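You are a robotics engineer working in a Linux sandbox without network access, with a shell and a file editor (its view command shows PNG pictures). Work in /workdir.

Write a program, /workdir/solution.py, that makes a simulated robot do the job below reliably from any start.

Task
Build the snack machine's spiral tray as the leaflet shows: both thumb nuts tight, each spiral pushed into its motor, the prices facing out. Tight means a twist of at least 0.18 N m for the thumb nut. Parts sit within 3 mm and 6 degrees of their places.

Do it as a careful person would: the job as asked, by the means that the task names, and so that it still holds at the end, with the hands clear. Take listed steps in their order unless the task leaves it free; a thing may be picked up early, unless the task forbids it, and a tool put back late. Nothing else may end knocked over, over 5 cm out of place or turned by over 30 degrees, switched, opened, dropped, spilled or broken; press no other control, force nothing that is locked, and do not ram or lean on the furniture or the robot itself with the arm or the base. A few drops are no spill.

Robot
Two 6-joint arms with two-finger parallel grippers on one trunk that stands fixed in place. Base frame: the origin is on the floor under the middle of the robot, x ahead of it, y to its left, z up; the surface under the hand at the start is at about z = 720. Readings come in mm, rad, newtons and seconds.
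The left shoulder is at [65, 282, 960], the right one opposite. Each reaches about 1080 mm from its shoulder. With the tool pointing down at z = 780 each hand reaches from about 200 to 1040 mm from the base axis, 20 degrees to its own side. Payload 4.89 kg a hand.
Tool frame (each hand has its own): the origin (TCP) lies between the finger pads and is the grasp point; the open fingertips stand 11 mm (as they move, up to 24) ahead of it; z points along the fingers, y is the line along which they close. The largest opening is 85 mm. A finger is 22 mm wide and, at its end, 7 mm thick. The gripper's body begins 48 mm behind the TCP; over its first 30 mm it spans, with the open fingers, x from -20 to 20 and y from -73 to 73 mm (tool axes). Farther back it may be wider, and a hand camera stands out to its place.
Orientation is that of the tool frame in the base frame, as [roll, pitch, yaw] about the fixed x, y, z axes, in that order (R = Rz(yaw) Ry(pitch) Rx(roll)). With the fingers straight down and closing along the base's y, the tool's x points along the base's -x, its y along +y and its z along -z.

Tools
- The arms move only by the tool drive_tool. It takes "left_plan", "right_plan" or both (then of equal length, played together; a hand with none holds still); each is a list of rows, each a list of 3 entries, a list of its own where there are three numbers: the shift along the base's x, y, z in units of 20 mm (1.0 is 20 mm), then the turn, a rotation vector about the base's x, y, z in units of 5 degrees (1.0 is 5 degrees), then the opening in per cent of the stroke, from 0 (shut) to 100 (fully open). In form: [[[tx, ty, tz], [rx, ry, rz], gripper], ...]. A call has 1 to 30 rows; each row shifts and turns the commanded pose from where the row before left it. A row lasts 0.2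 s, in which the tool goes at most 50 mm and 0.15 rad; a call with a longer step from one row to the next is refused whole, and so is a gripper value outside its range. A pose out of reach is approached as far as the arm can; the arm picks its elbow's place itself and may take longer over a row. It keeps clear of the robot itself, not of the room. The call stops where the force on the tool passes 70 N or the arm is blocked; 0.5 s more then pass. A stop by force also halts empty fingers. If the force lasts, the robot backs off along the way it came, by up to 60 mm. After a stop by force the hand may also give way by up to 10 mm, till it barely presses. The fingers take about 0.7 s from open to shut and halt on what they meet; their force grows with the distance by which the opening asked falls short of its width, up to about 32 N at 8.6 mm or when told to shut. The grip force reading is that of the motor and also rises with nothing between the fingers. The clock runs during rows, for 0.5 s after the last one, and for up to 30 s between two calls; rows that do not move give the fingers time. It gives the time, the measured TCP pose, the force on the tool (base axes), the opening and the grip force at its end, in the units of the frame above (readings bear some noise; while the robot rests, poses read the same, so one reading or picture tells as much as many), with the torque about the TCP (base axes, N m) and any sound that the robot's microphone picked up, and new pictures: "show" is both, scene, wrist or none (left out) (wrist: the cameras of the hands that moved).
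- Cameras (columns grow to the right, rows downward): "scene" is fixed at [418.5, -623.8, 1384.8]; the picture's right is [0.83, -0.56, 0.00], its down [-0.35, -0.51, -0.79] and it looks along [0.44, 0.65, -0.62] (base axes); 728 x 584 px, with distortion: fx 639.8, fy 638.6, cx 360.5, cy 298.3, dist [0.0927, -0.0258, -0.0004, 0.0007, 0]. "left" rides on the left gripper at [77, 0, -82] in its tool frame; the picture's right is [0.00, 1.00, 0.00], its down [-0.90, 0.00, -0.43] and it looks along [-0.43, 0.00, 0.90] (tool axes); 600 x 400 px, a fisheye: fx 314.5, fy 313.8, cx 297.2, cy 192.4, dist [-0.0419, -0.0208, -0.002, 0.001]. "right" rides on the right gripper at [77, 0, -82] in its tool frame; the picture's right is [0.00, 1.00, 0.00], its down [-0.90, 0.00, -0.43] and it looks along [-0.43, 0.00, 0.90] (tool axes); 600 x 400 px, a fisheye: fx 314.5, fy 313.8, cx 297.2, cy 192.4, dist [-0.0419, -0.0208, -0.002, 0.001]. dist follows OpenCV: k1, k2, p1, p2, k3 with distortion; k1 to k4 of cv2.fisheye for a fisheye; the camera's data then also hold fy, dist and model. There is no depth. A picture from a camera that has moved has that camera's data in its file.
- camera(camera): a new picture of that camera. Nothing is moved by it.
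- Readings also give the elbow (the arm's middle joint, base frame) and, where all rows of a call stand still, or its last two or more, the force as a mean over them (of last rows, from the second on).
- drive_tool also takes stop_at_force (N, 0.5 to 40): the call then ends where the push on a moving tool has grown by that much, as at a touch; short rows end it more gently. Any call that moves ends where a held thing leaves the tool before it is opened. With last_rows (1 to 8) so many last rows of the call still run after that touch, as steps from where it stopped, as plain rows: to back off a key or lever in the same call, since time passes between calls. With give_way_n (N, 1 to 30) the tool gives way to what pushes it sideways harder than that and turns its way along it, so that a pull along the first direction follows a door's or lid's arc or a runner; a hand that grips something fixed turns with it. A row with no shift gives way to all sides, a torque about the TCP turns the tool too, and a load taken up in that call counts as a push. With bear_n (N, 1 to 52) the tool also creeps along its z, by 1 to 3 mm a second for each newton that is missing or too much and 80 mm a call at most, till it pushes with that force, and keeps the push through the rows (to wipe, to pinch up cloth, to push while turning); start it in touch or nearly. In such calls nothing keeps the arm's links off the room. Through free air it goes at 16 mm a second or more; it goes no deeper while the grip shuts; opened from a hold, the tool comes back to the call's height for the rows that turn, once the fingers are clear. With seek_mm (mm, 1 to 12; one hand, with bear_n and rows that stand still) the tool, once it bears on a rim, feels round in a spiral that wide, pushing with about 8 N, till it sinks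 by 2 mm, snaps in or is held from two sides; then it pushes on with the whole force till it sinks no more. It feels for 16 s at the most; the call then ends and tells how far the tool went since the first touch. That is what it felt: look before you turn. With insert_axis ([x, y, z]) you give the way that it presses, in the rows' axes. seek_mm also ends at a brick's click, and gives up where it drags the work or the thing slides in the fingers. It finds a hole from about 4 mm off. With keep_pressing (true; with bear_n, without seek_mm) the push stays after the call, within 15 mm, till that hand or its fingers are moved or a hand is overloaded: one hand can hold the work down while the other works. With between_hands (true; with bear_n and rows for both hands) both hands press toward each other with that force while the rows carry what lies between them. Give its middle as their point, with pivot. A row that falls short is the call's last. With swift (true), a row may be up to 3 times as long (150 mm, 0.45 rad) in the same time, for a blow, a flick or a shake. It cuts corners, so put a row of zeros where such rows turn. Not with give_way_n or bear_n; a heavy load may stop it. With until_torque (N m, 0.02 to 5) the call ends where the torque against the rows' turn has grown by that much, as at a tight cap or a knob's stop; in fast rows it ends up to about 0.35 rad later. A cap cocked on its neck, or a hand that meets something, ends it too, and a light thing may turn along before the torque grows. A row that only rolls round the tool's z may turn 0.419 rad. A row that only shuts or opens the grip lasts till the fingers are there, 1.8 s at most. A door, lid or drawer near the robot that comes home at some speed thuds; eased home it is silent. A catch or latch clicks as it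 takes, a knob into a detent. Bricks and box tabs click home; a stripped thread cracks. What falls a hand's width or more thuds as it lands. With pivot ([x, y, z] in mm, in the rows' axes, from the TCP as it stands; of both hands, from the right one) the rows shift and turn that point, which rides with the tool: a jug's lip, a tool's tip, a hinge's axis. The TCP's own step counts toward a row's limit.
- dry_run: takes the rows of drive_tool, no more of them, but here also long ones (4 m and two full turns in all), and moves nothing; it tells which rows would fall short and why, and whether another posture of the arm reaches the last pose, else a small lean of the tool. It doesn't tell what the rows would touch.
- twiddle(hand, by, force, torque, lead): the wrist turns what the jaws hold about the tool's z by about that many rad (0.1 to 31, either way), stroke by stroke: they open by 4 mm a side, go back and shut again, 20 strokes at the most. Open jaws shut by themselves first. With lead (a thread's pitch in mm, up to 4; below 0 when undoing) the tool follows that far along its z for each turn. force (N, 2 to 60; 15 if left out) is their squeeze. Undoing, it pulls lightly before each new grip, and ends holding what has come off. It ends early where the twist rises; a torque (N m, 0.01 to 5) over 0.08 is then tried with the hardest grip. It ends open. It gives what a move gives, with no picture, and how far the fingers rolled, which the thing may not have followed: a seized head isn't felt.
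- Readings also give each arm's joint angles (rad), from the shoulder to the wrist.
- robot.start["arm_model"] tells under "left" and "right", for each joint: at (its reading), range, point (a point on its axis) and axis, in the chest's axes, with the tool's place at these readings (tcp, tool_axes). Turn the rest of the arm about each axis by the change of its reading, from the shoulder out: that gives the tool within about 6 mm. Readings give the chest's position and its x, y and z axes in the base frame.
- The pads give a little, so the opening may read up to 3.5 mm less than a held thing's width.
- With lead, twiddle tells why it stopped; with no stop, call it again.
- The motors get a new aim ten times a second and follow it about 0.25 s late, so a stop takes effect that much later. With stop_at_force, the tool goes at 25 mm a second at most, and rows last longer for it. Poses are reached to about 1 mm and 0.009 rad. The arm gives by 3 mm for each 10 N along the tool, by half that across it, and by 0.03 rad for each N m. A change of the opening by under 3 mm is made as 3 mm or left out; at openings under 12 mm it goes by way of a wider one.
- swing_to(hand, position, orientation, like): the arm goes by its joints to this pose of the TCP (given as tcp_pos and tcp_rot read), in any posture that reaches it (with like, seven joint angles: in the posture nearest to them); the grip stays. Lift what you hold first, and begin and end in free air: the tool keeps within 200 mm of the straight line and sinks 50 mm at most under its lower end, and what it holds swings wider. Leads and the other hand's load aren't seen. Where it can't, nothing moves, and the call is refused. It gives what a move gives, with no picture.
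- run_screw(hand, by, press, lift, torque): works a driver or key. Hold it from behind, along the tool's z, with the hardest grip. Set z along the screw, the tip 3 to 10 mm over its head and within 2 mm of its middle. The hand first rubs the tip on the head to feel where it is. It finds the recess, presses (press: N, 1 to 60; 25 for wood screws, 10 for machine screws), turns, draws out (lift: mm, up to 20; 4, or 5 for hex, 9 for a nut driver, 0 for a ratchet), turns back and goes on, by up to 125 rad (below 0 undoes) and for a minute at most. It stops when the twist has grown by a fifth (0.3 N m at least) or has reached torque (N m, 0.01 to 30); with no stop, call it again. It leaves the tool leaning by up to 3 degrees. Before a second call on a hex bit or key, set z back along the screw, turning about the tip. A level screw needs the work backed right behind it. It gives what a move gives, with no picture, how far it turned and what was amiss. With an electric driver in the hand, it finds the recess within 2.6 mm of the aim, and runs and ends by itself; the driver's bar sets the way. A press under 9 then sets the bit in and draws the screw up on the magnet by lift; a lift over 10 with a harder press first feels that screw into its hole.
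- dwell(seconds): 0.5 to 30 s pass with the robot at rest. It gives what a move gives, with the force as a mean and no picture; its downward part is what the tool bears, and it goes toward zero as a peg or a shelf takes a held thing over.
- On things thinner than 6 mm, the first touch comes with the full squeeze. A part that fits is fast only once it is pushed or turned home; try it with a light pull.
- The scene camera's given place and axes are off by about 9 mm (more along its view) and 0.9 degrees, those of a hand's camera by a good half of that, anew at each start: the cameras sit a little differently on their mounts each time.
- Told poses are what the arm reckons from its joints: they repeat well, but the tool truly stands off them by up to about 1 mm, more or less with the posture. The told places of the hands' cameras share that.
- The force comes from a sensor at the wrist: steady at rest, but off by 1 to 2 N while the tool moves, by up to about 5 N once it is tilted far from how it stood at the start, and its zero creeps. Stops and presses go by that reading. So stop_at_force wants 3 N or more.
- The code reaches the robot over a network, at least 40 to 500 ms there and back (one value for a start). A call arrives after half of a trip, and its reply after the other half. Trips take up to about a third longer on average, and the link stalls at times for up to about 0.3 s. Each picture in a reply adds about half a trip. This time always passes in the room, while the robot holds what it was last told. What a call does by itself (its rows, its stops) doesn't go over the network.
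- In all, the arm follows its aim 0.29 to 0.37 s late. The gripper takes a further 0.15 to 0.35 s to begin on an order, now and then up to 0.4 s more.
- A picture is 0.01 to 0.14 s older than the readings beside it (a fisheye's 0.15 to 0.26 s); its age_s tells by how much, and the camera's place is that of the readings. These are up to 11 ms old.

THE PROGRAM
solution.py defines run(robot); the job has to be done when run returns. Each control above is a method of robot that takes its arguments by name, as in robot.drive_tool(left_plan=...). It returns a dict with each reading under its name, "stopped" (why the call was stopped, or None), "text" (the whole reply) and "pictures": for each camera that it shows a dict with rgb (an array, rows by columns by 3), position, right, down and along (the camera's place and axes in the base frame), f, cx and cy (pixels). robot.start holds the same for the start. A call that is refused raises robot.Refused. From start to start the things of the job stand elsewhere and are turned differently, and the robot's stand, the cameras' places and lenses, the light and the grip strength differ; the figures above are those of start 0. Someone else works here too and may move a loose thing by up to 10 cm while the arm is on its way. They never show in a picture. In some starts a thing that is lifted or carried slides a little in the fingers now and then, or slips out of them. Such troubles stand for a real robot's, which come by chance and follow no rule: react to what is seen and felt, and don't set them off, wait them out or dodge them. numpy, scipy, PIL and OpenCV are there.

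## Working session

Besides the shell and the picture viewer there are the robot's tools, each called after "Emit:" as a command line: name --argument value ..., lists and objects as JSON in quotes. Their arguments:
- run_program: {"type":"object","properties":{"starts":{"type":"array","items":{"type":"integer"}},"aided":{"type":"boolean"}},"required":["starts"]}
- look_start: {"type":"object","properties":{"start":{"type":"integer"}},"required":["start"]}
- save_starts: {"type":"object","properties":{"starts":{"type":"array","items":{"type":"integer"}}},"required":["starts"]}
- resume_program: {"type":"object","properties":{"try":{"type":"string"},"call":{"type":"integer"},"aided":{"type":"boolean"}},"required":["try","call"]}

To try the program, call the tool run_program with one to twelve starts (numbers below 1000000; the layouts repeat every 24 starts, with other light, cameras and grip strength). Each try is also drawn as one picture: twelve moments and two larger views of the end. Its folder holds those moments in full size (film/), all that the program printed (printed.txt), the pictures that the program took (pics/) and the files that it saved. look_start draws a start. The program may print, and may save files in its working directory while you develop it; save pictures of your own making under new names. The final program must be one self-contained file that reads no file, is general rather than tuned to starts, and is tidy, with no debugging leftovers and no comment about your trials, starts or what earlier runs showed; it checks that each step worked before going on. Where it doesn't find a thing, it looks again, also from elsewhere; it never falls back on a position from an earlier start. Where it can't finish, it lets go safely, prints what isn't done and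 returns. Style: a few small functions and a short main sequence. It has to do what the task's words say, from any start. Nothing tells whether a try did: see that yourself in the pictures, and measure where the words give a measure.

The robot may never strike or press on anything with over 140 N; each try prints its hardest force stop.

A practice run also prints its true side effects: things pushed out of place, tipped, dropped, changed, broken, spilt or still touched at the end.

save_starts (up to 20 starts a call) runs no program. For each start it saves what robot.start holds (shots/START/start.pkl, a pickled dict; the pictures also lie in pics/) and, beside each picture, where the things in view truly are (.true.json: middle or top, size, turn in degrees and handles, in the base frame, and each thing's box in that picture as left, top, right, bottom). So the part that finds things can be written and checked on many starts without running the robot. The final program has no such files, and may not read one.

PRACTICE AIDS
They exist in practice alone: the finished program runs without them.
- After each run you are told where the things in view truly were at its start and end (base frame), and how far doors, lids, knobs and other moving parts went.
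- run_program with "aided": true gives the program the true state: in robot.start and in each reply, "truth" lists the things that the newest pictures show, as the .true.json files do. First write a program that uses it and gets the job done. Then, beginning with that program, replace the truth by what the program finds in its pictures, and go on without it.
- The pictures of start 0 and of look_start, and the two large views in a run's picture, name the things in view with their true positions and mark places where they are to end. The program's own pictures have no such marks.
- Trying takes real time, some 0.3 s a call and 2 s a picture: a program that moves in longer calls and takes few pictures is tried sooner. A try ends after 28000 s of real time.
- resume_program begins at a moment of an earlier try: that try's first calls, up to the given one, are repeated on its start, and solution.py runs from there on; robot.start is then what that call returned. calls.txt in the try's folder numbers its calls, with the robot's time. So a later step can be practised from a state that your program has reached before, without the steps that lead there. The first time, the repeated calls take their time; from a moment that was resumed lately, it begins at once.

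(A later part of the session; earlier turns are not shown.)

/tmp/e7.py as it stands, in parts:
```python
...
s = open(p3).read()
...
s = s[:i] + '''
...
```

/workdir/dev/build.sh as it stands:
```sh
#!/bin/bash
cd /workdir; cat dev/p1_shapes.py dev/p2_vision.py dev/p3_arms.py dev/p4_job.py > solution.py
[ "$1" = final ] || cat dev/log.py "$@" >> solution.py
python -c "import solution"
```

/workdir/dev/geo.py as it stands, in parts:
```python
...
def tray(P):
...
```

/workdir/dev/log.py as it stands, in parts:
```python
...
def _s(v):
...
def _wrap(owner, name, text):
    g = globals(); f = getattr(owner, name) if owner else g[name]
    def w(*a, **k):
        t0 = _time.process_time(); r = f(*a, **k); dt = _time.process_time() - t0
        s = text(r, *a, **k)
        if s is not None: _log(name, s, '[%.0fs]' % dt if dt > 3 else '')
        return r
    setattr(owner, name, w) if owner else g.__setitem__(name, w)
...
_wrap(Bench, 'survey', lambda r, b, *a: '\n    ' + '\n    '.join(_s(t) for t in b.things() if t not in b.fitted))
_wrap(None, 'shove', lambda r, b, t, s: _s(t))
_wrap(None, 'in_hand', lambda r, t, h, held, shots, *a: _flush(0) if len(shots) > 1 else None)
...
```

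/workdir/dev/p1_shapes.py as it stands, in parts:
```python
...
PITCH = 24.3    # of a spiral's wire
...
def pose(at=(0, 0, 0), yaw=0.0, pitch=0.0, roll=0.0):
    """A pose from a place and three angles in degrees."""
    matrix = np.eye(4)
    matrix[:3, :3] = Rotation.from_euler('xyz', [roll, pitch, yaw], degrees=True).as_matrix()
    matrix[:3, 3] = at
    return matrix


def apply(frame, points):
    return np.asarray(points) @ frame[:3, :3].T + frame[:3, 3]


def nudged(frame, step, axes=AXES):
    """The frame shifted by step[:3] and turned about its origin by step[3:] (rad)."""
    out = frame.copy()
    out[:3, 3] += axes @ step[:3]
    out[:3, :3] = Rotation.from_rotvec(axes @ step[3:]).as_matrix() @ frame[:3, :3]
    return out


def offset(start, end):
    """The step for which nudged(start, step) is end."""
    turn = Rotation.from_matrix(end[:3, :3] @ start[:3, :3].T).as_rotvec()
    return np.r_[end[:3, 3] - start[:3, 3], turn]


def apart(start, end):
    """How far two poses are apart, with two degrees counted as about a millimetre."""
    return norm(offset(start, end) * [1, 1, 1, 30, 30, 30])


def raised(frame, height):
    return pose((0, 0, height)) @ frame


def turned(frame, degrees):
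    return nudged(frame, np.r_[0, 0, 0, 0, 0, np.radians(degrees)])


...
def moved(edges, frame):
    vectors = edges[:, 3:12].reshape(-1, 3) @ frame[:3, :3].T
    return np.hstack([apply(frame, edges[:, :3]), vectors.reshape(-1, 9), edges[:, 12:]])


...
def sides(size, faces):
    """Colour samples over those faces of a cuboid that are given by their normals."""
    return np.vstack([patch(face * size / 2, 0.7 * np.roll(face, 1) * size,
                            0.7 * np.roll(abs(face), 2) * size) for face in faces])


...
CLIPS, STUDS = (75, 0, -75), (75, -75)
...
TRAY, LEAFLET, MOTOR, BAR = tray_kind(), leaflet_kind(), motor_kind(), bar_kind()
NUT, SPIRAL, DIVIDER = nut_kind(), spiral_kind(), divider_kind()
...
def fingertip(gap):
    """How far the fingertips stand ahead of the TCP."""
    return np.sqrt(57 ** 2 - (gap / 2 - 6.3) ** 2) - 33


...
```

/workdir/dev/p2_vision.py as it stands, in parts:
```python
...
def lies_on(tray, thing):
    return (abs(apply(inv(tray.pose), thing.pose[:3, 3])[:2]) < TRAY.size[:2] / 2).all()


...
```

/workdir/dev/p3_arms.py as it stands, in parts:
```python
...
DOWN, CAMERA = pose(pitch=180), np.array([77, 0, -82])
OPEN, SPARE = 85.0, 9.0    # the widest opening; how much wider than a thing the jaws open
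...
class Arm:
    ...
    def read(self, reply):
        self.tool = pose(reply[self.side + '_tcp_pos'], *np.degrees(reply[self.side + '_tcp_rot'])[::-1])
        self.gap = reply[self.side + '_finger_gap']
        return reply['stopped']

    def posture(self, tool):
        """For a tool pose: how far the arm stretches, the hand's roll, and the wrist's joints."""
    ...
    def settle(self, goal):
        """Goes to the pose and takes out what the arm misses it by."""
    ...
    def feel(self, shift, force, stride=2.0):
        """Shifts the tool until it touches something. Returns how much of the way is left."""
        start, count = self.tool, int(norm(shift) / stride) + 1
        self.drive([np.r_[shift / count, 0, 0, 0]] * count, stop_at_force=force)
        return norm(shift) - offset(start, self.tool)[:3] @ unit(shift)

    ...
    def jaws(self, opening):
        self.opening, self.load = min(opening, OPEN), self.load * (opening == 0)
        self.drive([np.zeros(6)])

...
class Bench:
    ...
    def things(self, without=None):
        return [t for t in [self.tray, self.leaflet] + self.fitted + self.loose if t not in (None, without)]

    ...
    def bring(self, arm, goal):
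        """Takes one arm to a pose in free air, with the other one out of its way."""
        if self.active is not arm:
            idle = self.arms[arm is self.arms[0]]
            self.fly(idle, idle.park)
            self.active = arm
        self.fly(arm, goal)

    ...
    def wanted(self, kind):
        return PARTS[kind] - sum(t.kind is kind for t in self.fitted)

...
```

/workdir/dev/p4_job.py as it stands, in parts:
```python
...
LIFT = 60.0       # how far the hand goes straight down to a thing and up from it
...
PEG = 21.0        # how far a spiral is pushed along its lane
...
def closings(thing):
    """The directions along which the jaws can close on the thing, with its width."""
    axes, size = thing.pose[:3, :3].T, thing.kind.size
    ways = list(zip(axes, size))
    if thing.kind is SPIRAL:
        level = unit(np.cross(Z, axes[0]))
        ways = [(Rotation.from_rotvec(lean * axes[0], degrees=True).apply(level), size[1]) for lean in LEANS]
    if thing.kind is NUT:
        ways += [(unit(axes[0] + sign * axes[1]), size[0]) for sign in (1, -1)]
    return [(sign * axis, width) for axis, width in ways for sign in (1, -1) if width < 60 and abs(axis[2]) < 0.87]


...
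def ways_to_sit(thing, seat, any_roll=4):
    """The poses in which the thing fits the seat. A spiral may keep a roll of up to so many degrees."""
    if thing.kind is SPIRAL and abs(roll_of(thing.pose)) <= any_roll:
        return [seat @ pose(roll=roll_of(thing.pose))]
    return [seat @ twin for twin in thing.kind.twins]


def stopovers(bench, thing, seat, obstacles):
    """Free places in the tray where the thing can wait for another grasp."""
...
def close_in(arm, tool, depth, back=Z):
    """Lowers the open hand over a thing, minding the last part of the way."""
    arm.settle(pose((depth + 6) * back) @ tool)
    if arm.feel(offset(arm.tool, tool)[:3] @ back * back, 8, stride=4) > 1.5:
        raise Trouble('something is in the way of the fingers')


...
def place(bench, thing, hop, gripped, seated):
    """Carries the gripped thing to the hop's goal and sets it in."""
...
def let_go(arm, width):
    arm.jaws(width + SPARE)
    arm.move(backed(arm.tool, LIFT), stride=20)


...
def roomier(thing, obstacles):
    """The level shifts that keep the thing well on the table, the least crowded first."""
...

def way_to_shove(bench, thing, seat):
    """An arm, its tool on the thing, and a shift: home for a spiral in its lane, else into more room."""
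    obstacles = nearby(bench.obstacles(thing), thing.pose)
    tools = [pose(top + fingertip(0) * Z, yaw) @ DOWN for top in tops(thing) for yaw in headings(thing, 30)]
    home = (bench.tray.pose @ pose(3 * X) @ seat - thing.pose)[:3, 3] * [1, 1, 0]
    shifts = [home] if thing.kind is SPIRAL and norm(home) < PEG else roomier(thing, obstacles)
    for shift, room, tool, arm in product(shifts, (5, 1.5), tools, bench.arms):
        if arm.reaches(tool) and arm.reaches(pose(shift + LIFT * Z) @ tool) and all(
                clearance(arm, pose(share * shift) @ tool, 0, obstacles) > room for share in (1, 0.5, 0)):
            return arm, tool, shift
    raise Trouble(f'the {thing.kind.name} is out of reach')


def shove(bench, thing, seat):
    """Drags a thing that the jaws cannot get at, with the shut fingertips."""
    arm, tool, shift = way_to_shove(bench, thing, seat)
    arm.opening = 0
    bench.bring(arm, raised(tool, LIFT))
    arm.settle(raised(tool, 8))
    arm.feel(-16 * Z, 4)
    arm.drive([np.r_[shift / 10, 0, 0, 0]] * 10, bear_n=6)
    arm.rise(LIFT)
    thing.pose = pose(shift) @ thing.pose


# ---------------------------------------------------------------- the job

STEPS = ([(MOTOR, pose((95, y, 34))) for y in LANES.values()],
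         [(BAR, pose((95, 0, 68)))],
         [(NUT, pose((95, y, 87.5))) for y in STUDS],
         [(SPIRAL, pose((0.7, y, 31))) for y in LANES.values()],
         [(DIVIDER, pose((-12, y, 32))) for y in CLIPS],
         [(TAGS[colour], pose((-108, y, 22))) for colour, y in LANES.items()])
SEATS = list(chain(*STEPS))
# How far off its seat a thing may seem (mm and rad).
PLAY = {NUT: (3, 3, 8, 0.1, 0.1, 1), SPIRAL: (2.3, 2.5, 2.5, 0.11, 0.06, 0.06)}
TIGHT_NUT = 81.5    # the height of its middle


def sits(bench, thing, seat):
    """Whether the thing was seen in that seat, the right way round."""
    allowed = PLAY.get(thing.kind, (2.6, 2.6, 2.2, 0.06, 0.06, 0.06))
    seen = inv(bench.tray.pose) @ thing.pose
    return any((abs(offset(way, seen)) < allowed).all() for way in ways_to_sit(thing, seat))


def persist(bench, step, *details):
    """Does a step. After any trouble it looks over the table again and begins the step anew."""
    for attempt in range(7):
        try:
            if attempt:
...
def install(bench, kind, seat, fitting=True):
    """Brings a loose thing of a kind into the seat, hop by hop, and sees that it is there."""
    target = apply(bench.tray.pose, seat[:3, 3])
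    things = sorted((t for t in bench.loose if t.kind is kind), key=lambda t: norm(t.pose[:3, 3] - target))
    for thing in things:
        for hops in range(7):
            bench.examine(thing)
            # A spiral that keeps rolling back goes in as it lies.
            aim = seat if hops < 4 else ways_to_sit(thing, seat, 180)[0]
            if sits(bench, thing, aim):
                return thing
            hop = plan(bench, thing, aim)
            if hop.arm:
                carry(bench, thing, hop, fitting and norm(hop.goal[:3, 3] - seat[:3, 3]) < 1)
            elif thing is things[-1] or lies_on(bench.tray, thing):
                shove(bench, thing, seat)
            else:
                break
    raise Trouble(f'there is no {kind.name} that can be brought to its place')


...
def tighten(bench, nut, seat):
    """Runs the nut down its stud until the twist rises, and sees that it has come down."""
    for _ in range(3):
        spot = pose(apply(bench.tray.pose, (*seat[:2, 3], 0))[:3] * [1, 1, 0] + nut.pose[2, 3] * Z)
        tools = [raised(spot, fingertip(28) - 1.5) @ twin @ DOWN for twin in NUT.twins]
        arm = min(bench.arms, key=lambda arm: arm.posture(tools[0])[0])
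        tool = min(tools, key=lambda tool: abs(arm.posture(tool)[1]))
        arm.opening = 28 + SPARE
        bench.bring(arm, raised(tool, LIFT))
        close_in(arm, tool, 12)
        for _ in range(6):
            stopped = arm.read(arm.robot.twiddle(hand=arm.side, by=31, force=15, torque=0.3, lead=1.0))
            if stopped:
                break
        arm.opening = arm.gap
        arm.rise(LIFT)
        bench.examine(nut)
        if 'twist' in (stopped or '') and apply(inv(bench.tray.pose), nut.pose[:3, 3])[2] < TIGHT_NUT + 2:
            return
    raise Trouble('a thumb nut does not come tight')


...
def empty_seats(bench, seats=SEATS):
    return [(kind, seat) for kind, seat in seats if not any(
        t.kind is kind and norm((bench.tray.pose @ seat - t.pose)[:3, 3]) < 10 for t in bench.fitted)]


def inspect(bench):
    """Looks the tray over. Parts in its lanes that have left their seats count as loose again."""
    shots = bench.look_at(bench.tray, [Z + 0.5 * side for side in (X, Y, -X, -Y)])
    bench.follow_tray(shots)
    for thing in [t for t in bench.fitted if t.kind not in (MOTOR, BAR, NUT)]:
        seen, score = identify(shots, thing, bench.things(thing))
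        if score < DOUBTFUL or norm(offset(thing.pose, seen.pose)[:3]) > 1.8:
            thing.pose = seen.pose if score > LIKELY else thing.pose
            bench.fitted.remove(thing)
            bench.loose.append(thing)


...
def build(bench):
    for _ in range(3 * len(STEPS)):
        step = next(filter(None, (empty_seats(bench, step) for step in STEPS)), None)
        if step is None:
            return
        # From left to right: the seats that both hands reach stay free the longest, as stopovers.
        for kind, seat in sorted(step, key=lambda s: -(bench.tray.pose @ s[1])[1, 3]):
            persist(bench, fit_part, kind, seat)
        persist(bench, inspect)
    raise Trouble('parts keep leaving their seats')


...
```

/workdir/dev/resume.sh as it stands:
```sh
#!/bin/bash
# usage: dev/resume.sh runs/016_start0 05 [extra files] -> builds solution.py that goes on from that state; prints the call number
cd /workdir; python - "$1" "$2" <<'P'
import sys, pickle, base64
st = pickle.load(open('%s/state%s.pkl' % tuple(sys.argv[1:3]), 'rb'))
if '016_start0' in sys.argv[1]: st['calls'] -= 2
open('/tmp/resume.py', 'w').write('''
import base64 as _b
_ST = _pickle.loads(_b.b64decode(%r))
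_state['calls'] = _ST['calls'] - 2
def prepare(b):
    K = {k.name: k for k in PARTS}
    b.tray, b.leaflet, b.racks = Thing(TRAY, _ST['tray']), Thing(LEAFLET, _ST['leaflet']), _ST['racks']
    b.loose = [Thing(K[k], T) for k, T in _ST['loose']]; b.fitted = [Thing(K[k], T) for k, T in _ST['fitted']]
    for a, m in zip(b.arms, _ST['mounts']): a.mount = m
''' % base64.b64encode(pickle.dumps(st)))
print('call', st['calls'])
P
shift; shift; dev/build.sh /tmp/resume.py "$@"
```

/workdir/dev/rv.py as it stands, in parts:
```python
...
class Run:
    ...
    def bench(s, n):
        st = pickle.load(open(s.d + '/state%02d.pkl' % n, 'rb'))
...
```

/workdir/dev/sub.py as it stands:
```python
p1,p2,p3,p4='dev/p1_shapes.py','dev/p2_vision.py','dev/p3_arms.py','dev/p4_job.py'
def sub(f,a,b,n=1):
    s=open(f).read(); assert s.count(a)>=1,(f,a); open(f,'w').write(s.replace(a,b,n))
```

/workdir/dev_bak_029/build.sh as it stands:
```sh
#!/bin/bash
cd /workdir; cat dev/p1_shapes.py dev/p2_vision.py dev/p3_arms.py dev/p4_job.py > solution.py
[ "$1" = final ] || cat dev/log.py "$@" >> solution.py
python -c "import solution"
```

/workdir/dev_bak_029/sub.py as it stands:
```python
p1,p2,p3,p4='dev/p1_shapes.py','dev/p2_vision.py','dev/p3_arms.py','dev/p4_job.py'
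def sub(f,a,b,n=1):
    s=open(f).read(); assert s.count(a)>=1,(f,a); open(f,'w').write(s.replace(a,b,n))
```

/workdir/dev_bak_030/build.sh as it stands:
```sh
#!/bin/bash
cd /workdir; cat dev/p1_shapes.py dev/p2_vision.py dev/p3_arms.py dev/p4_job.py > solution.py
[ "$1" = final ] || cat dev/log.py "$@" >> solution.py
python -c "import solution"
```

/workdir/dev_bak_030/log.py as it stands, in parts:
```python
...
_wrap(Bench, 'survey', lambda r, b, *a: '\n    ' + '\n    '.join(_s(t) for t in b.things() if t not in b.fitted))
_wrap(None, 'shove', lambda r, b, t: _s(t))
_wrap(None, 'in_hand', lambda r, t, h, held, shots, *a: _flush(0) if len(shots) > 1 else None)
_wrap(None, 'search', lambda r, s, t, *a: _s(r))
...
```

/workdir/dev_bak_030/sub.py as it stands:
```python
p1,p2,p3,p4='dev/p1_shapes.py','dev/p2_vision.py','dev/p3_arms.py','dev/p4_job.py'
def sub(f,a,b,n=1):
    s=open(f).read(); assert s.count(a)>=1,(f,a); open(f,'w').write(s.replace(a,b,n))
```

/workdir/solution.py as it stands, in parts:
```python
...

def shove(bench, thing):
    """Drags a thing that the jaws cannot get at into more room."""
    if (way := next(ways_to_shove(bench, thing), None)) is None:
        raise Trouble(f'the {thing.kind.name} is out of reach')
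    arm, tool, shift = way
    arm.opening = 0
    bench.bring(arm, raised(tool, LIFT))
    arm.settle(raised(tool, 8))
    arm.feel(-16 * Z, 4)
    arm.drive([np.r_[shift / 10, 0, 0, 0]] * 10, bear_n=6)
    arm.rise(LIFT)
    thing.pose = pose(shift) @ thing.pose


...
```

```bash
cd /workdir && cut -c1-230 runs/031_start98/log.txt | grep -v "^    " | grep -v " tray tra" | head -150
```

```text
1478 c745 p0 read  taken 
1478 c746 p0 read  taken 
1478 c746 p0 === install divider [-12. -75.  32.]
1490 c751 p2 examine (divider[688.4  40.3 744.5] y174.2 up0.66, 0.76) moved [-0.5 -0.   0.8  0.  -0.  -0. ]
1490 c751 p2 plan hop 10.8 right w4 goal[-12. -75.  32.] y0 tilt 48 at [76.3  0.  35.9] [4s]
1506 c755 p3 divider above 0.67 [-1.   0.8 -0.   0.  -0.  -0. ]
1513 c760 p3 settle [614.   63.5 793.3] err [ 0.3 -0.4  0.4  0.1 -0.2 -0.1] 
1515 c761 p3 feel [ -0.   -0.  -20.4] left -0.1 F [ 0.4  0.2 -1.4] M [-1.  5.  2.] gap 28.8 
1516 c762 p3 jaws gap 14.1 F [-1.1 -2.8  5.2] 
1526 c766 p4 sight div 0.62 [ 0.  -0.3  0.   0.   0.   0.1]; div 0.63 [ 0.6 -0.5  3.4  0.1 -4.5  0.2]; div 0.62 [ 0.7 -0.4  3.   0.1 -3.8  0.2]; tra 0.49 [-0.   0.  -0.   0.1 -0.1  0. ]; tra 0.61 [-0.9  0.9  0.8 -0.  -0.  -0. ]; t
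1528 c768 p5 sight div 0.61 [-0.  -0.5 -0.   0.  -0.   0.1]; div 0.60 [-0.4 -0.8  5.4  0.2 -6.1  0. ]; ..7..; tra 0.55 [-0.  0.  1. -0. -0. -0.]; tra 0.56 [-0.2  0.   1.2 -0.  -0.   0. ]; tra 0.39 [-0.8  2.2 -0.9  0.1  0.  -0.8]; 
1532 c769 p5 settle [763.4  41.1 818.8] err [ 0.3  0.   0.2 -0.   0.2 -0. ] 
1536 c770 p5 feel [ -0.   -0.  -33.2] left 6.1 F [ 0.8  0.  -0.2] M [ 6. 10.  0.] gap 4.0 
1545 c776 p7 examine (divider[688.5  48.3 752.6] y-6.0 up1.00, 0.80) moved [-0.1  0.2 -0.2 -0.  -0.  -0.1]
1571 c785 p11 inspect (spiral[719.2 232.6 751.9] y-5.3 up0.99 r-7, 0.62) moved [-1.1 -0.3  0.7 -8.7  1.3 -0. ]
1571 c785 p11 inspect (spiral[711.7 158.  752. ] y-5.8 up1.00 r-1, 0.61) moved [-0.2  0.2  0.8 -0.7  0.2 -0.2]
1571 c785 p11 inspect (spiral[703.7  84.4 752.3] y-5.2 up0.99 r-8, 0.58) moved [-0.4  0.7  1.  -5.4  0.4 -0.6]
1571 c785 p11 inspect (spiral[695.2   3.9 752.2] y-2.7 up1.00 r5, 0.53) moved [-1.3 -3.9  1.  -0.  -0.1  2.9]
1571 c785 p11 inspect (divider[703.4 197.4 752.3] y-5.9 up1.00, 0.80) moved [-0.6 -0.1 -0.4 -0.   0.   0. ]
1571 c785 p11 inspect (divider[696.1 122.8 752.4] y-6.1 up1.00, 0.76) moved [-0.1 -0.1 -0.4 -0.  -0.  -0.1]
1571 c785 p11 inspect (divider[688.2  48.6 752.7] y-6.0 up1.00, 0.73) moved [-0.3  0.4 -0.2  0.  -0.1 -0.1]
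1571 c785 p11 === install spiral [   0.7 -112.5   31. ]
1588 c789 p13 examine (spiral[695.1   2.9 751.8] y-2.4 up1.00 r-2, 0.62) moved [ 0.  -0.8  0.  -6.9  0.1  0.2]
1588 c789 p13 plan hop inf None [21s]
1624 c794 p13 settle [688.2   5.3 808.3] err [-0.   0.1  0.2  0.2 -0.2 -0. ] 
1626 c795 p13 feel [ -0.  -0. -16.] left 7.3 F [-0.2 -0.4  0.6] M [ 6. -5.  4.] gap 0.0 
1631 c797 p13 shove spiral[700.1   9.2 751.8] y-2.4 up1.00 r-2 
1637 c801 p15 examine (spiral[696.7   5.2 750.9] y-3.2 up1.00 r5, 0.61) moved [-4.1 -3.2 -0.6  6.6  0.2 -0.6]
1637 c801 p15 plan hop inf None [20s]
1666 c807 p15 settle [690.    5.  807.5] err [-0.2 -0.8 -0.  -0.1  0.  -0.1] 
1668 c808 p15 feel [ -0.  -0. -16.] left 7.2 F [ 0.2 -0.3  0.8] M [4. 2. 3.] gap 0.0 
1673 c810 p15 shove spiral[700.8   8.4 750.9] y-3.2 up1.00 r5 
1679 c814 p17 examine (spiral[697.1   5.2 750.2] y-3.1 up0.98 r10, 0.59) moved [-3.9 -3.1 -0.6  5.3 -0.3 -0.2]
1679 c814 p17 plan hop inf None [20s]
1711 c820 p17 settle [690.2   2.9 806.7] err [-0.3  0.4 -0.   0.1 -0.4  0.2] 
1713 c821 p17 feel [ -0.  -0. -16.] left 7.8 F [-0.1 -0.2  0.9] M [ 2. -4.  2.] gap 0.0 
1717 c823 p17 shove spiral[701.    8.3 750.2] y-3.1 up0.98 r10 
1723 c827 p19 examine (spiral[697.4   5.  750.4] y-3.3 up0.98 r11, 0.60) moved [-3.6 -3.5  0.2  0.6  0.2 -0.2]
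1723 c827 p19 plan hop inf None [20s]
1751 c829 p19 settle [690.6   2.5 806.9] err [-0.   0.   0.1  0.1 -0.4  0.1] 
1753 c830 p19 feel [ -0.  -0. -16.] left 7.4 F [ 0.3 -0.4  1.4] M [5. 0. 3.] gap 0.0 
1758 c832 p19 shove spiral[701.    8.5 750.4] y-3.3 up0.98 r11 
1763 c836 p21 examine (spiral[697.6   5.5 750. ] y-3.1 up0.99 r10, 0.59) moved [-3.4 -2.8 -0.3 -0.8 -0.   0.3]
1763 c836 p21 plan hop inf None [16s]
1792 c842 p21 settle [690.9   3.3 806.5] err [ 0.3  0.5  0.4 -0.2  0.1  0.2] 
1794 c843 p21 feel [ -0.  -0. -16.] left 7.8 F [ 0.1 -0.4  0.6] M [ 2. -2.  2.] gap 0.0 
1798 c845 p21 shove spiral[701.1   8.4 750. ] y-3.1 up0.99 r10 
1804 c849 p23 examine (spiral[697.8   5.3 750.2] y-3.0 up0.98 r12, 0.55) moved [-3.3 -3.2 -0.2  2.  -0.2  0.1]
1804 c849 p23 plan hop inf None [19s]
1833 c853 p23 settle [690.9   2.3 806.7] err [ 0.2  0.1  0.2  0.1 -0.3  0.1] 
1835 c854 p23 feel [ -0.  -0. -16.] left 7.8 F [-0.1  0.   1. ] M [-1. -4.  3.] gap 0.0 
1840 c856 p23 shove spiral[701.1   8.5 750.2] y-3.0 up0.98 r12 
1846 c860 p25 examine (spiral[697.5   5.4 751. ] y-3.5 up1.00 r4, 0.63) moved [-3.7 -2.7  1.  -7.9  0.5 -0.4]
1846 c860 p25 plan hop inf None [24s]
1882 c866 p25 settle [690.9   5.6 807.7] err [-0.5  0.1 -0.3  0.3 -0.1 -0.1] 
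1884 c867 p25 feel [ -0.  -0. -16.] left 7.1 F [-0.4 -0.1  1.4] M [ 0. -6.  2.] gap 0.0 
1888 c869 p25 shove spiral[701.2   8.1 751. ] y-3.5 up1.00 r4 
Trouble: there is no spiral that can be brought to its place.
1937 c900 p40 search (spiral[696.1   6.7 751.7] y-3.6 up0.98 r-11, 0.59) [25s]
1937 c900 p40 survey 
1937 c900 p40 === install spiral [   0.7 -112.5   31. ]
1976 c904 p42 examine (spiral[696.2   6.7 751.2] y-3.6 up0.99 r-8, 0.62) moved [ 0.4 -0.5 -0.4  3.  -0.5 -0.1]
1976 c904 p42 plan hop inf None [26s]
2020 c911 p42 settle [690.3   3.9 807.5] err [ 0.3 -0.1 -0.   0.1  0.1  0.2] 
2022 c912 p42 feel [ -0.  -0. -16.] left 7.3 F [-0.1 -0.2  0.8] M [ 1. -4.  4.] gap 0.0 
2027 c914 p42 shove spiral[700.2   9.3 751.2] y-3.6 up0.99 r-8 
2033 c918 p44 examine (spiral[697.7   6.1 750.3] y-3.6 up0.99 r6, 0.59) moved [-3.5 -2.  -0.7 13.7  0.1  0.3]
2048 c926 p48 inspect (spiral[720.2 232.1 751.6] y-5.1 up1.00 r-4, 0.63) moved [-0.9  0.1  0.9 -5.9  1.2  0.1]
2048 c926 p48 inspect (spiral[712.4 157.  751. ] y-5.8 up1.00 r-5, 0.64) moved [-0.3  0.   0.5 -4.2  0.6 -0.2]
2048 c926 p48 inspect (spiral[704.7  83.7 751.3] y-5.3 up0.99 r-10, 0.63) moved [-0.2  0.8  0.7 -7.1  0.6 -0.7]
2048 c926 p48 inspect (divider[704.2 196.8 751.7] y-5.9 up1.00, 0.78) moved [-0.6  0.1 -0.4 -0.  -0.1  0. ]
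2048 c926 p48 inspect (divider[696.9 121.9 751.7] y-6.1 up1.00, 0.79) moved [-0.1 -0.1 -0.4 -0.  -0.  -0.1]
2048 c926 p48 inspect (divider[689.1  47.6 751.7] y-6.0 up1.00, 0.77) moved [-0.2  0.2 -0.4 -0.  -0.1 -0.1]
2048 c926 p48 inspect (spiral[697.2   6.2 751. ] y-3.8 up1.00 r-5, 0.58) moved [ -0.4  -0.3   0.9 -10.2   0.1  -0.4]
2048 c926 p48 === install blue tag [-108.   112.5   22. ]
2070 c932 p50 examine (blue tag[891.2 -99.7 744.4] y-15.7 up1.00, 0.55) moved [-0.1  0.1  0.   0.   0.  -0.2]
2070 c932 p50 plan hop 1.9 right w52 goal[-108.   112.5   22. ] y0 tilt 0 at [-0.   0.  20.5] 
2073 c934 p51 blue tag above 0.63 [ 0.5  0.5 -0.  -0.  -0.   0.2]
2080 c939 p51 settle [891.7 -99.3 786.9] err [-0.1 -0.1  0.2 -0.2 -0.2 -0.3] 
2082 c940 p51 feel [  0.    0.  -22.2] left -0.2 F [ 0.5 -0.2 -2. ] M [3. 7. 0.] gap 60.7 
2084 c942 p51 jaws gap 51.9 F [ 0.7 -0.3 -1.1] 
2091 c945 p52 sight blu 0.77 [-0.1 -1.  -0.  -0.   0.   0. ]; blu 0.77 [-0.6 -1.   0.7 -0.   0.5  0. ]; blu 0.78 [-0.6 -1.   0.6 -0.   0.5  0. ]; tra 0.68 [-0.   0.  -0.6 -0.1 -0.1  0. ]; tra 0.77 [-0.9  0.9  0.7 -0.   0.   0.1]; 
2093 c947 p53 sight blu 0.74 [ 0.  -0.9  0.   0.   0.  -0. ]; blu 0.76 [-0.7 -0.8  1.1  0.   0.9 -0. ]; blu 0.74 [ 3.6  1.  -4.5  0.  -2.1  0. ]; tra 0.77 [ 0.   0.   0.5  0.   0.  -0. ]; tra 0.79 [ 0.   0.1  0.6  0.   0.  -0. ]; 
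2099 c952 p53 settle [612.3 245.6 783.2] err [ 0.2 -0.3 -0.2 -0.1  0.5 -0.2] 
2102 c953 p53 feel [ -0.   -0.  -25.8] left 6.0 F [ 0.6 -0.3 -0.9] M [ 8. 10.  0.] gap 51.9 
2120 c960 p55 examine (blue tag[611.7 244.6 742.5] y-6.2 up1.00, 0.61) moved [-0.  -0.2 -0.6  0.  -0.  -0.4]
2120 c960 p55 === install purple tag [-108.    37.5   22. ]
2133 c964 p57 examine (purple tag[ 905.6 -196.8  743.9] y-15.5 up1.00, 0.72) moved [-0.2  0.4  0.2  0.   0.   0.1]
2133 c964 p57 plan hop 1.2 right w52 goal[-108.    37.5   22. ] y0 tilt 0 at [ 0.   0.  20.5] 
2135 c966 p58 purple tag above 0.72 [ 0.6 -0.2 -0.  -0.   0.   0.1]
2142 c971 p58 settle [ 906.1 -197.   786.4] err [ 0.4  0.1 -0.   0.1 -0.  -0. ] 
2144 c972 p58 feel [  0.   0. -22.] left -0.4 F [ 0.8  0.  -1.7] M [ 0. 13.  0.] gap 60.7 
2146 c974 p58 jaws gap 51.9 F [ 0.5  0.  -1.7] 
2153 c977 p59 sight pur 0.78 [-0.1 -0.8 -0.  -0.   0.   0. ]; pur 0.80 [-0.6 -0.7  0.6  0.   0.3 -0. ]; pur 0.80 [-0.6 -0.7  0.5  0.   0.2 -0. ]; tra 0.70 [ 0.  -0.   1.   0.   0.1  0. ]; tra 0.72 [ 0.5 -0.3  0.4  0.   0.  -0. ]; 
2155 c979 p60 sight pur 0.77 [-0.  -0.6 -0.  -0.   0.  -0. ]; pur 0.75 [-0.6 -0.5  0.7 -0.   0.6 -0. ]; pur 0.77 [-0.6 -0.5  0.7  0.   0.5 -0. ]; tra 0.79 [ 0.   0.   0.5 -0.   0.   0. ]; tra 0.79 [-0.1  0.4  0.6 -0.   0.   0.1]; 
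2161 c984 p60 settle [604.8 170.7 782.7] err [ 0.1 -0.6  0.5  0.2 -0.4  0.3] 
2165 c985 p60 feel [ -0.   -0.  -26.5] left 5.4 F [ 0.3 -0.2 -0.9] M [4. 1. 1.] gap 51.9 
2179 c991 p62 examine (purple tag[604.2 169.5 742.6] y-5.8 up1.00, 0.60) moved [-0.2 -0.4 -0.4 -0.  -0.   0. ]
2179 c991 p62 === install orange tag [-108.   -37.5   22. ]
2191 c995 p64 examine (orange tag[ 867.2 -186.4  744.3] y-15.7 up1.00, 0.61) moved [-0.  -0.1 -0.  -0.   0.  -0.6]
2191 c995 p64 plan hop 1.2 right w52 goal[-108.   -37.5   22. ] y0 tilt 0 at [-0.  -0.  20.5] 
2194 c997 p65 orange tag above 0.63 [ 0.2  0.  -0.   0.  -0.   0.4]
2198 c1000 p65 settle [ 867.4 -186.4  786.7] err [ 0.2  0.1  0.3  0.2 -0.2  0.1] 
2200 c1001 p65 feel [  0.    0.  -22.3] left -0.5 F [ 1.  -0.1 -1.6] M [ 1. 18. -1.] gap 60.7 
2203 c1003 p65 jaws gap 51.9 F [ 0.8  0.3 -1.3] 
2208 c1006 p66 sight ora 0.76 [-0.1 -0.9 -0.  -0.   0.   0. ]; ora 0.77 [-0.7 -0.9  0.7  0.   0.7 -0. ]; ora 0.74 [ 3.4  0.9 -4.5  0.1 -1.9 -0. ]; tra 0.70 [ 0.   0.   1.1 -0.   0.1  0. ]; tra 0.70 [0.3 0.1 0.8 0.  0.  0.1]; tra 0
2210 c1008 p67 sight ora 0.76 [ 0.  -0.8  0.   0.   0.  -0. ]; ora 0.77 [-0.3 -0.8  0.5  0.   0.6 -0. ]; ora 0.78 [-0.5 -0.7  0.6  0.   0.7 -0. ]; tra 0.80 [ 0.   0.   0.7  0.1  0.  -0. ]; tra 0.82 [ 0.1  0.2  0.6  0.   0.  -0. ];
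2212 c1009 p67 settle [597.1  96.3 782.6] err [-0.1  0.   0.1  0.1 -0.1  0. ] 
2216 c1010 p67 feel [ -0.   -0.  -26.1] left 5.4 F [ 0.9 -0.2 -1.1] M [6. 7. 0.] gap 51.9 
2230 c1016 p69 examine (orange tag[596.5  95.1 742.8] y-6.0 up1.00, 0.62) moved [-0.2 -0.2 -0.1  0.  -0.  -0.1]
2230 c1016 p69 === install green tag [-108.  -112.5   22. ]
2242 c1020 p71 examine (green tag[ 929.6 -110.2  743.8] y-15.7 up1.00, 0.59) moved [-0.4  0.3  0.2 -0.  -0.  -0.2]
2242 c1020 p71 plan hop 2.1 right w52 goal[-108.  -112.5   22. ] y0 tilt 15 at [-2.9 -0.  22.7] 
2246 c1022 p72 green tag above 0.74 [ 0.7 -0.2 -0.   0.   0.   0.3]
2253 c1027 p72 settle [ 927.4 -109.7  788.5] err [-0.  -0.8  0.3  0.3  0.3 -0. ] 
2255 c1028 p72 feel [  0.    0.  -22.3] left 0.0 F [ 0.2 -0.2 -0.8] M [3. 1. 2.] gap 60.7 
2257 c1030 p72 jaws gap 51.9 F [ 0.5 -0.2 -0.3] 
2263 c1033 p73 sight gre 0.75 [-0.1 -0.7 -0.  -0.  -0.   0. ]; gre 0.76 [-0.6 -0.7  0.5 -0.   0.   0. ]; gre 0.76 [-0.6 -0.7  0.5 -0.  -0.1  0. ]; tra 0.69 [ 0.  -0.   0.9 -0.   0.1  0. ]; tra 0.69 [ 0.2  0.1  0.7 -0.   0.   0.1];
2265 c1035 p74 sight gre 0.64 [-0.3 -0.6 -0.  -0.   0.   0. ]; gre 0.71 [-0.4 -0.6 -0.3 -0.   1.1  0.1]; gre 0.73 [-0.3 -0.7 -0.4 -0.   0.8  0.1]; tra 0.61 [-0.   0.   1.3  0.   0.  -0. ]; tra 0.67 [ 0.3  0.2  1.1 -0.1  0.  -0.2];
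2271 c1040 p74 settle [585.8  22.3 785.9] err [ 0.7 -0.7  0.1  0.1 -0.2  0.2] 
2275 c1041 p74 feel [ -0.   -0.  -26.1] left 4.5 F [ 0.6 -0.2 -0.4] M [ 0. -4.  4.] gap 51.9 
2290 c1047 p76 examine (green tag[588.7  20.7 742.2] y-6.3 up1.00, 0.60) moved [-0.4 -0.2 -0.3  0.  -0.  -0.4]
2318 c1056 p80 inspect (spiral[719.2 232.8 752.1] y-5.3 up0.99 r-6, 0.61) moved [-0.7 -0.1  0.9 -7.5  1.5 -0.1]
2318 c1056 p80 inspect (spiral[711.4 157.8 752.2] y-5.8 up1.00 r-2, 0.59) moved [-0.1  0.   1.  -1.7  0.5 -0.2]
2318 c1056 p80 inspect (spiral[703.7  84.9 752.6] y-5.5 up0.99 r-9, 0.60) moved [-0.2  1.2  1.3 -6.7  0.6 -0.9]
2318 c1056 p80 inspect (divider[703.3 197.4 752.2] y-5.9 up1.00, 0.78) moved [-0.3 -0.  -0.4 -0.  -0.  -0.1]
2318 c1056 p80 inspect (divider[696.  122.6 752.2] y-6.0 up1.00, 0.76) moved [ 0.1 -0.3 -0.5  0.   0.  -0.2]
2318 c1056 p80 inspect (divider[688.1  48.5 752.6] y-6.0 up1.00, 0.71) moved [-0.2  0.2 -0.2  0.  -0.1 -0.2]
2318 c1056 p80 inspect (spiral[696.1   7.  752.2] y-3.6 up1.00 r-3, 0.54) moved [-0.5 -0.3  1.3 -8.6  0.3 -0.2]
2318 c1056 p80 inspect (blue tag[612.1 244.3 742.3] y-5.9 up1.00, 0.66) moved [ 0.2 -0.3 -0.1  0.   0.  -0.1]
2318 c1056 p80 inspect (purple tag[604.5 169.7 742.3] y-5.8 up1.00, 0.57) moved [ 0.2 -0.3 -0.3  0.   0.   0.1]
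2318 c1056 p80 inspect (orange tag[596.9  94.9 742.6] y-5.8 up1.00, 0.51) moved [ 0.3 -0.4 -0.1 -0.   0.   0.1]
2318 c1056 p80 inspect (green tag[588.9  20.8 742.7] y-6.2 up1.00, 0.60) moved [-0.   0.1 -0.   0.   0.  -0.4]
The tray is built.
```

```bash
cd /workdir && cat > /tmp/e.py <<'E'
exec(open('dev/sub.py').read())
sub(p4, """    if thing.kind is SPIRAL:
        wire = apply(thing.pose, SPIRAL.edges[abs(SPIRAL.edges[:, 0]) < PITCH / 2, :3])
        return [wire[wire[:, 2].argmax()] + 2 * Z]
""", "")
sub(p4, """def way_to_shove(bench, thing, seat):
    \"\"\"An arm, its tool on the thing, and a shift: home for a spiral in its lane, else into more room.\"\"\"
""", """def way_to_shove(bench, thing):
    \"\"\"An arm, its tool with the shut fingertips on the thing, and a shift into more room.\"\"\"
""")
sub(p4, """    home = (bench.tray.pose @ pose(3 * X) @ seat - thing.pose)[:3, 3] * [1, 1, 0]
    shifts = [home] if thing.kind is SPIRAL and norm(home) < PEG else roomier(thing, obstacles)
    for shift, room, tool, arm in product(shifts, (5, 1.5), tools, bench.arms):
""", """    for shift, room, tool, arm in product(roomier(thing, obstacles), (5, 1.5), tools, bench.arms):
""")
sub(p4, """def shove(bench, thing, seat):
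    \"\"\"Drags a thing that the jaws cannot get at, with the shut fingertips.\"\"\"
    arm, tool, shift = way_to_shove(bench, thing, seat)
""", """def shove(bench, thing):
    \"\"\"Drags a thing that the jaws cannot get at into more room.\"\"\"
    arm, tool, shift = way_to_shove(bench, thing)
""")
sub(p4, """    thing.pose = pose(shift) @ thing.pose

""", """    thing.pose = pose(shift) @ thing.pose


def straddle(bench, tools, width):
    \"\"\"Lowers open jaws to the handiest of some tool poses at one place. Returns the arm.\"\"\"
    arm = min(bench.arms, key=lambda arm: arm.posture(tools[0])[0])
    tool = min(tools, key=lambda tool: abs(arm.posture(tool)[1]))
    arm.opening = width + SPARE
    bench.bring(arm, raised(tool, LIFT))
    close_in(arm, tool, 12)
    return arm


def straighten(bench, spiral, seat):
    \"\"\"Slides a spiral home by the top of its wire, where dividers keep the jaws from its sides.\"\"\"
    wire = moved(SPIRAL.edges[abs(SPIRAL.edges[:, 0]) < PITCH / 2], spiral.pose)
    crest = wire[wire[:, 2].argmax()]
    tool = pose(crest[:3] + (fingertip(4) - 6) * Z, np.degrees(np.arctan2(crest[4], crest[3]))) @ DOWN
    arm = straddle(bench, [tool, turned(tool, 180)], 4)
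    try:
        arm.jaws(0)
        arm.settle(nudged(arm.tool, offset(spiral.pose, bench.tray.pose @ pose(-4 * X) @ seat) * [1, 1, 0, 0, 0, 1]))
        arm.feel(10 * bench.tray.pose[:3, 0], 7, stride=1.0)
        spiral.pose = bench.tray.pose @ seat
    finally:
        let_go(arm, 4)

""")
sub(p4, """            # A spiral that keeps rolling back goes in as it lies.
            aim = seat if hops < 4 else ways_to_sit(thing, seat, 180)[0]
""", """            # A spiral that keeps rolling back, or lies beside a divider, goes in with the roll that it has.
            aim = seat if hops < 4 and bench.wanted(DIVIDER) == len(CLIPS) else ways_to_sit(thing, seat, 180)[0]
""")
sub(p4, """            elif thing is things[-1] or lies_on(bench.tray, thing):
                shove(bench, thing, seat)
""", """            elif kind is SPIRAL and apart(thing.pose, bench.tray.pose @ aim) < PEG:
                straighten(bench, thing, aim)
            elif thing is things[-1] or lies_on(bench.tray, thing):
                shove(bench, thing)
""")
sub(p4, """        tools = [raised(spot, fingertip(28) - 1.5) @ twin @ DOWN for twin in NUT.twins]
        arm = min(bench.arms, key=lambda arm: arm.posture(tools[0])[0])
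        tool = min(tools, key=lambda tool: abs(arm.posture(tool)[1]))
        arm.opening = 28 + SPARE
        bench.bring(arm, raised(tool, LIFT))
        close_in(arm, tool, 12)
""", """        arm = straddle(bench, [raised(spot, fingertip(28) - 1.5) @ twin @ DOWN for twin in NUT.twins], 28)
""")
sub('dev/log.py', "_wrap(None, 'shove', lambda r, b, t, s: _s(t))", "_wrap(None, 'shove', lambda r, b, t: _s(t))\n_wrap(None, 'straighten', lambda r, b, t, s: _s(t))")
E
python /tmp/e.py; grep -n "inspect (spiral\[695.2" runs/031_start98/log.txt | cut -c1-60; grep -n "1571" runs/031_start98/calls.txt | head; dev/resume.sh runs/030_start98 13
```

```text
21:1571 c785 p11 inspect (spiral[695.2   3.9 752.2] y-2.7 up
609:609 1571.7 s drive_tool
610:610 1571.8 s camera
call 746
```

Emit:
resume_program --try "030_start98" --call 571

```text
start 98: the program ran to its end; ended at 1955 s after 206 calls; force stops 0; side effects: none; picture: runs/032_start98/film.png
truly, at the start (base frame, mm): spiral tray middle [831.0, 120.0, 763.0], turned -97.0 degrees; spiral motor middle [805.0, -101.0, 748.0], turned 78.0 degrees; spiral motor middle [938.0, -305.0, 748.0], turned 137.0 degrees; spiral motor middle [844.0, -325.0, 748.0], turned -98.0 degrees; spiral motor middle [1065.0, -158.0, 748.0], turned 133.0 degrees; clamp bar middle [651.0, 88.0, 726.0], turned -86.0 degrees; wire spiral middle [685.0, 435.0, 750.0], turned -160.0 degrees; wire spiral middle [760.0, 462.0, 750.0], turned -160.0 degrees; wire spiral middle [836.0, 490.0, 750.0], turned -160.0 degrees; wire spiral middle [911.0, 517.0, 750.0], turned -160.0 degrees; lane divider middle [636.0, -169.0, 754.0], turned -15.0 degrees; lane divider middle [670.0, -178.0, 754.0], turned -15.0 degrees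; lane divider middle [704.0, -187.0, 754.0], turned -15.0 degrees; blue price tag middle [892.0, -100.0, 744.0], turned -106.0 degrees; purple price tag middle [906.0, -197.0, 744.0], turned -106.0 degrees; orange price tag middle [867.0, -187.0, 744.0], turned -106.0 degrees
truly, at the end (base frame, mm): spiral tray middle [709.0, 121.0, 763.0], turned -96.0 degrees; spiral motor middle [815.0, 223.0, 754.0], turned -96.0 degrees; spiral motor middle [791.0, -1.0, 754.0], turned -96.0 degrees; spiral motor middle [799.0, 75.0, 754.0], turned -96.0 degrees; spiral motor middle [807.0, 149.0, 754.0], turned -96.0 degrees; clamp bar middle [804.0, 111.0, 788.0], turned -96.0 degrees; wire spiral middle [728.0, 232.0, 751.0], turned -95.0 degrees; wire spiral middle [721.0, 157.0, 750.0], turned -96.0 degrees; wire spiral middle [713.0, 84.0, 751.0], turned -96.0 degrees; wire spiral middle [706.0, 8.0, 750.0], turned -96.0 degrees; lane divider middle [704.0, 197.0, 752.0], turned 84.0 degrees; lane divider middle [697.0, 122.0, 752.0], turned 84.0 degrees; lane divider middle [688.0, 48.0, 752.0], turned -96.0 degrees; blue price tag middle [613.0, 245.0, 742.0], turned -96.0 degrees; purple price tag middle [605.0, 169.0, 742.0], turned -96.0 degrees; orange price tag middle [597.0, 96.0, 742.0], turned -96.0 degrees
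The tray is built.
```

```bash
cd /workdir && cut -c1-150 runs/032_start98/log.txt | grep -v "^    " | grep -v " tray tra\| sight " | sed -n '17,40p'; dev/resume.sh runs/030_start113 13
```

```text
1576 c788 p11 inspect (divider[703.5 197.5 752.1] y-5.9 up1.00, 0.79) moved [-0.5  0.1 -0.5 -0.  -0.   0.1]
1576 c788 p11 inspect (divider[696.  122.7 752.1] y-6.0 up1.00, 0.75) moved [-0.2 -0.1 -0.7 -0.  -0.  -0.1]
1576 c788 p11 inspect (divider[687.8  48.6 752.6] y-6.1 up1.00, 0.72) moved [-0.6  0.4 -0.3  0.  -0.1 -0.2]
1576 c788 p11 === install spiral [  0.7 -37.5  31. ]
1592 c792 p13 examine (spiral[704.1  84.3 752. ] y-5.4 up1.00 r-5, 0.59) moved [ 0.4 -0.6 -0.4  1.7 -0.   0.2]
1592 c792 p13 === install spiral [   0.7 -112.5   31. ]
1601 c796 p15 examine (spiral[694.6   1.5 750.5] y-0.7 up0.99 r6, 0.61) moved [ 0.3 -0.4 -0.3 -0.3  1.3 -0. ]
1601 c796 p15 plan hop inf None [20s]
1640 c803 p15 settle [687.8   0.5 809.3] err [ 0.3  0.1  0.2 -0.1 -0.3  0.1] 
1642 c804 p15 feel [ -0.   -0.  -18.2] left 0.4 F [ 0.1 -0.3 -0.1] M [4. 3. 1.] gap 13.2 
1643 c805 p15 jaws gap 3.3 F [-0.3 -0.1 -0.3] 
1649 c810 p15 settle [686.4   8.8 791.8] err [ 0.5 -0.   0.  -0.   0.1 -0.2] 
1652 c811 p15 feel [ 9.9 -1.   0. ] left 5.2 F [-0.5  0.2 -0.2] M [ 1. -4.  5.] gap 3.3 
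1655 c813 p15 straighten spiral[697.1   9.4 751.2] y-5.8 up0.99 r6 
1662 c817 p17 examine (spiral[697.9   7.8 750.2] y-6.3 up1.00 r2, 0.63) moved [-0.  -0.6 -1.  -3.8  0.3 -0.3]
1677 c825 p21 inspect (spiral[720.  232.  752.1] y-5.2 up1.00 r-6, 0.61) moved [-1.1 -0.   1.3 -7.4  1.2  0.1]
1677 c825 p21 inspect (spiral[712.5 157.1 751. ] y-5.7 up1.00 r-5, 0.62) moved [-0.3  0.1  0.4 -4.3  0.6 -0.2]
1677 c825 p21 inspect (divider[704.2 196.8 751.7] y-5.9 up1.00, 0.74) moved [-0.6  0.2 -0.5 -0.  -0.   0. ]
1677 c825 p21 inspect (divider[697.  121.9 751.7] y-6.1 up1.00, 0.79) moved [-0.1 -0.1 -0.5 -0.  -0.  -0.2]
1677 c825 p21 inspect (divider[688.7  47.8 751.7] y-6.1 up1.00, 0.77) moved [-0.6  0.4 -0.4 -0.  -0.1 -0.2]
1677 c825 p21 inspect (spiral[704.6  84.1 751.2] y-5.5 up0.98 r-11, 0.63) moved [-0.4  0.4 -0.1 -6.5  0.3 -0.1]
1677 c825 p21 inspect (spiral[697.7   8.4 750.6] y-6.6 up1.00 r-4, 0.59) moved [-0.4  0.2  0.5 -5.9  0.4 -0.4]
1677 c825 p21 === install blue tag [-108.   112.5   22. ]
1699 c831 p23 examine (blue tag[891.2 -99.6 744.1] y-15.7 up1.00, 0.57) moved [-0.3  0.3 -0.2  0.   0.  -0.1]
call 579
```

Emit:
resume_program --try "030_start113" --call 579

```text
start 113: the program ran to its end; ended at 2059 s after 202 calls; force stops 0; side effects: none; picture: runs/033_start113/film.png
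truly, at the start (base frame, mm): spiral tray middle [817.0, 182.0, 763.0], turned -89.0 degrees; spiral motor middle [1028.0, -210.0, 748.0], turned 168.0 degrees; spiral motor middle [786.0, -234.0, 748.0], turned 77.0 degrees; spiral motor middle [888.0, -279.0, 748.0], turned -86.0 degrees; spiral motor middle [802.0, -26.0, 748.0], turned 23.0 degrees; clamp bar middle [665.0, 232.0, 726.0], turned -91.0 degrees; wire spiral middle [681.0, 532.0, 750.0], turned 171.0 degrees; wire spiral middle [760.0, 519.0, 750.0], turned 171.0 degrees; wire spiral middle [839.0, 506.0, 750.0], turned 171.0 degrees; wire spiral middle [918.0, 494.0, 750.0], turned 171.0 degrees; lane divider middle [625.0, -139.0, 754.0], turned 10.0 degrees; lane divider middle [659.0, -133.0, 754.0], turned 10.0 degrees; lane divider middle [694.0, -127.0, 754.0], turned 10.0 degrees; blue price tag middle [905.0, -41.0, 744.0], turned -82.0 degrees; purple price tag middle [957.0, -124.0, 744.0], turned -82.0 degrees; orange price tag middle [918.0, -130.0, 744.0], turned -82.0 degrees
truly, at the end (base frame, mm): spiral tray middle [765.0, 181.0, 763.0], turned -89.0 degrees; spiral motor middle [860.0, 144.0, 754.0], turned -89.0 degrees; spiral motor middle [859.0, 220.0, 754.0], turned -89.0 degrees; spiral motor middle [861.0, 69.0, 754.0], turned -89.0 degrees; spiral motor middle [858.0, 294.0, 754.0], turned -89.0 degrees; clamp bar middle [860.0, 181.0, 788.0], turned -89.0 degrees; wire spiral middle [774.0, 67.0, 751.0], turned -89.0 degrees; wire spiral middle [771.0, 293.0, 750.0], turned -89.0 degrees; wire spiral middle [773.0, 219.0, 751.0], turned -89.0 degrees; wire spiral middle [773.0, 143.0, 750.0], turned -89.0 degrees; lane divider middle [753.0, 106.0, 752.0],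 turned 91.0 degrees; lane divider middle [752.0, 181.0, 752.0], turned 91.0 degrees; lane divider middle [751.0, 256.0, 752.0], turned 90.0 degrees; blue price tag middle [655.0, 292.0, 742.0], turned -89.0 degrees; purple price tag middle [656.0, 217.0, 742.0], turned -89.0 degrees; orange price tag middle [657.0, 142.0, 742.0], turned -89.0 degrees
The tray is built.
```

```bash
cd /workdir && cat > /tmp/e.py <<'E'
exec(open('dev/sub.py').read())
sub(p4, """    for _ in range(3 * len(STEPS)):
        step = next(filter(None, (empty_seats(bench, step) for step in STEPS)), None)
        if step is None:
            return
        # From left to right: the seats that both hands reach stay free the longest, as stopovers.
        for kind, seat in sorted(step, key=lambda s: -(bench.tray.pose @ s[1])[1, 3]):
            persist(bench, fit_part, kind, seat)
        persist(bench, inspect)
""", """    \"\"\"Does the leaflet's steps in their order. Before each, what has left its seat is put right.\"\"\"
    for stage in range(1, len(STEPS) + 4):
        for step in STEPS[:stage]:
            # From left to right: the seats that both hands reach stay free the longest, as stopovers.
            for kind, seat in sorted(empty_seats(bench, step), key=lambda s: -(bench.tray.pose @ s[1])[1, 3]):
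                persist(bench, fit_part, kind, seat)
        persist(bench, inspect)
        if not empty_seats(bench):
            return
""")
sub(p4, """    \"\"\"Looks the tray over. Parts in its lanes that have left their seats count as loose again.\"\"\"
""", """    \"\"\"Looks the tray over. Parts that are not clamped and have left their seats count as loose again.\"\"\"
""")
sub(p4, "if t.kind not in (MOTOR, BAR, NUT)]:\n        seen, score = identify", "if t.kind not in (MOTOR, BAR, NUT) or bench.wanted(BAR)]:\n        seen, score = identify")
E
python /tmp/e.py; dev/build.sh; awk 'length > 120' dev/p*.py
```

```text
(no output)
```

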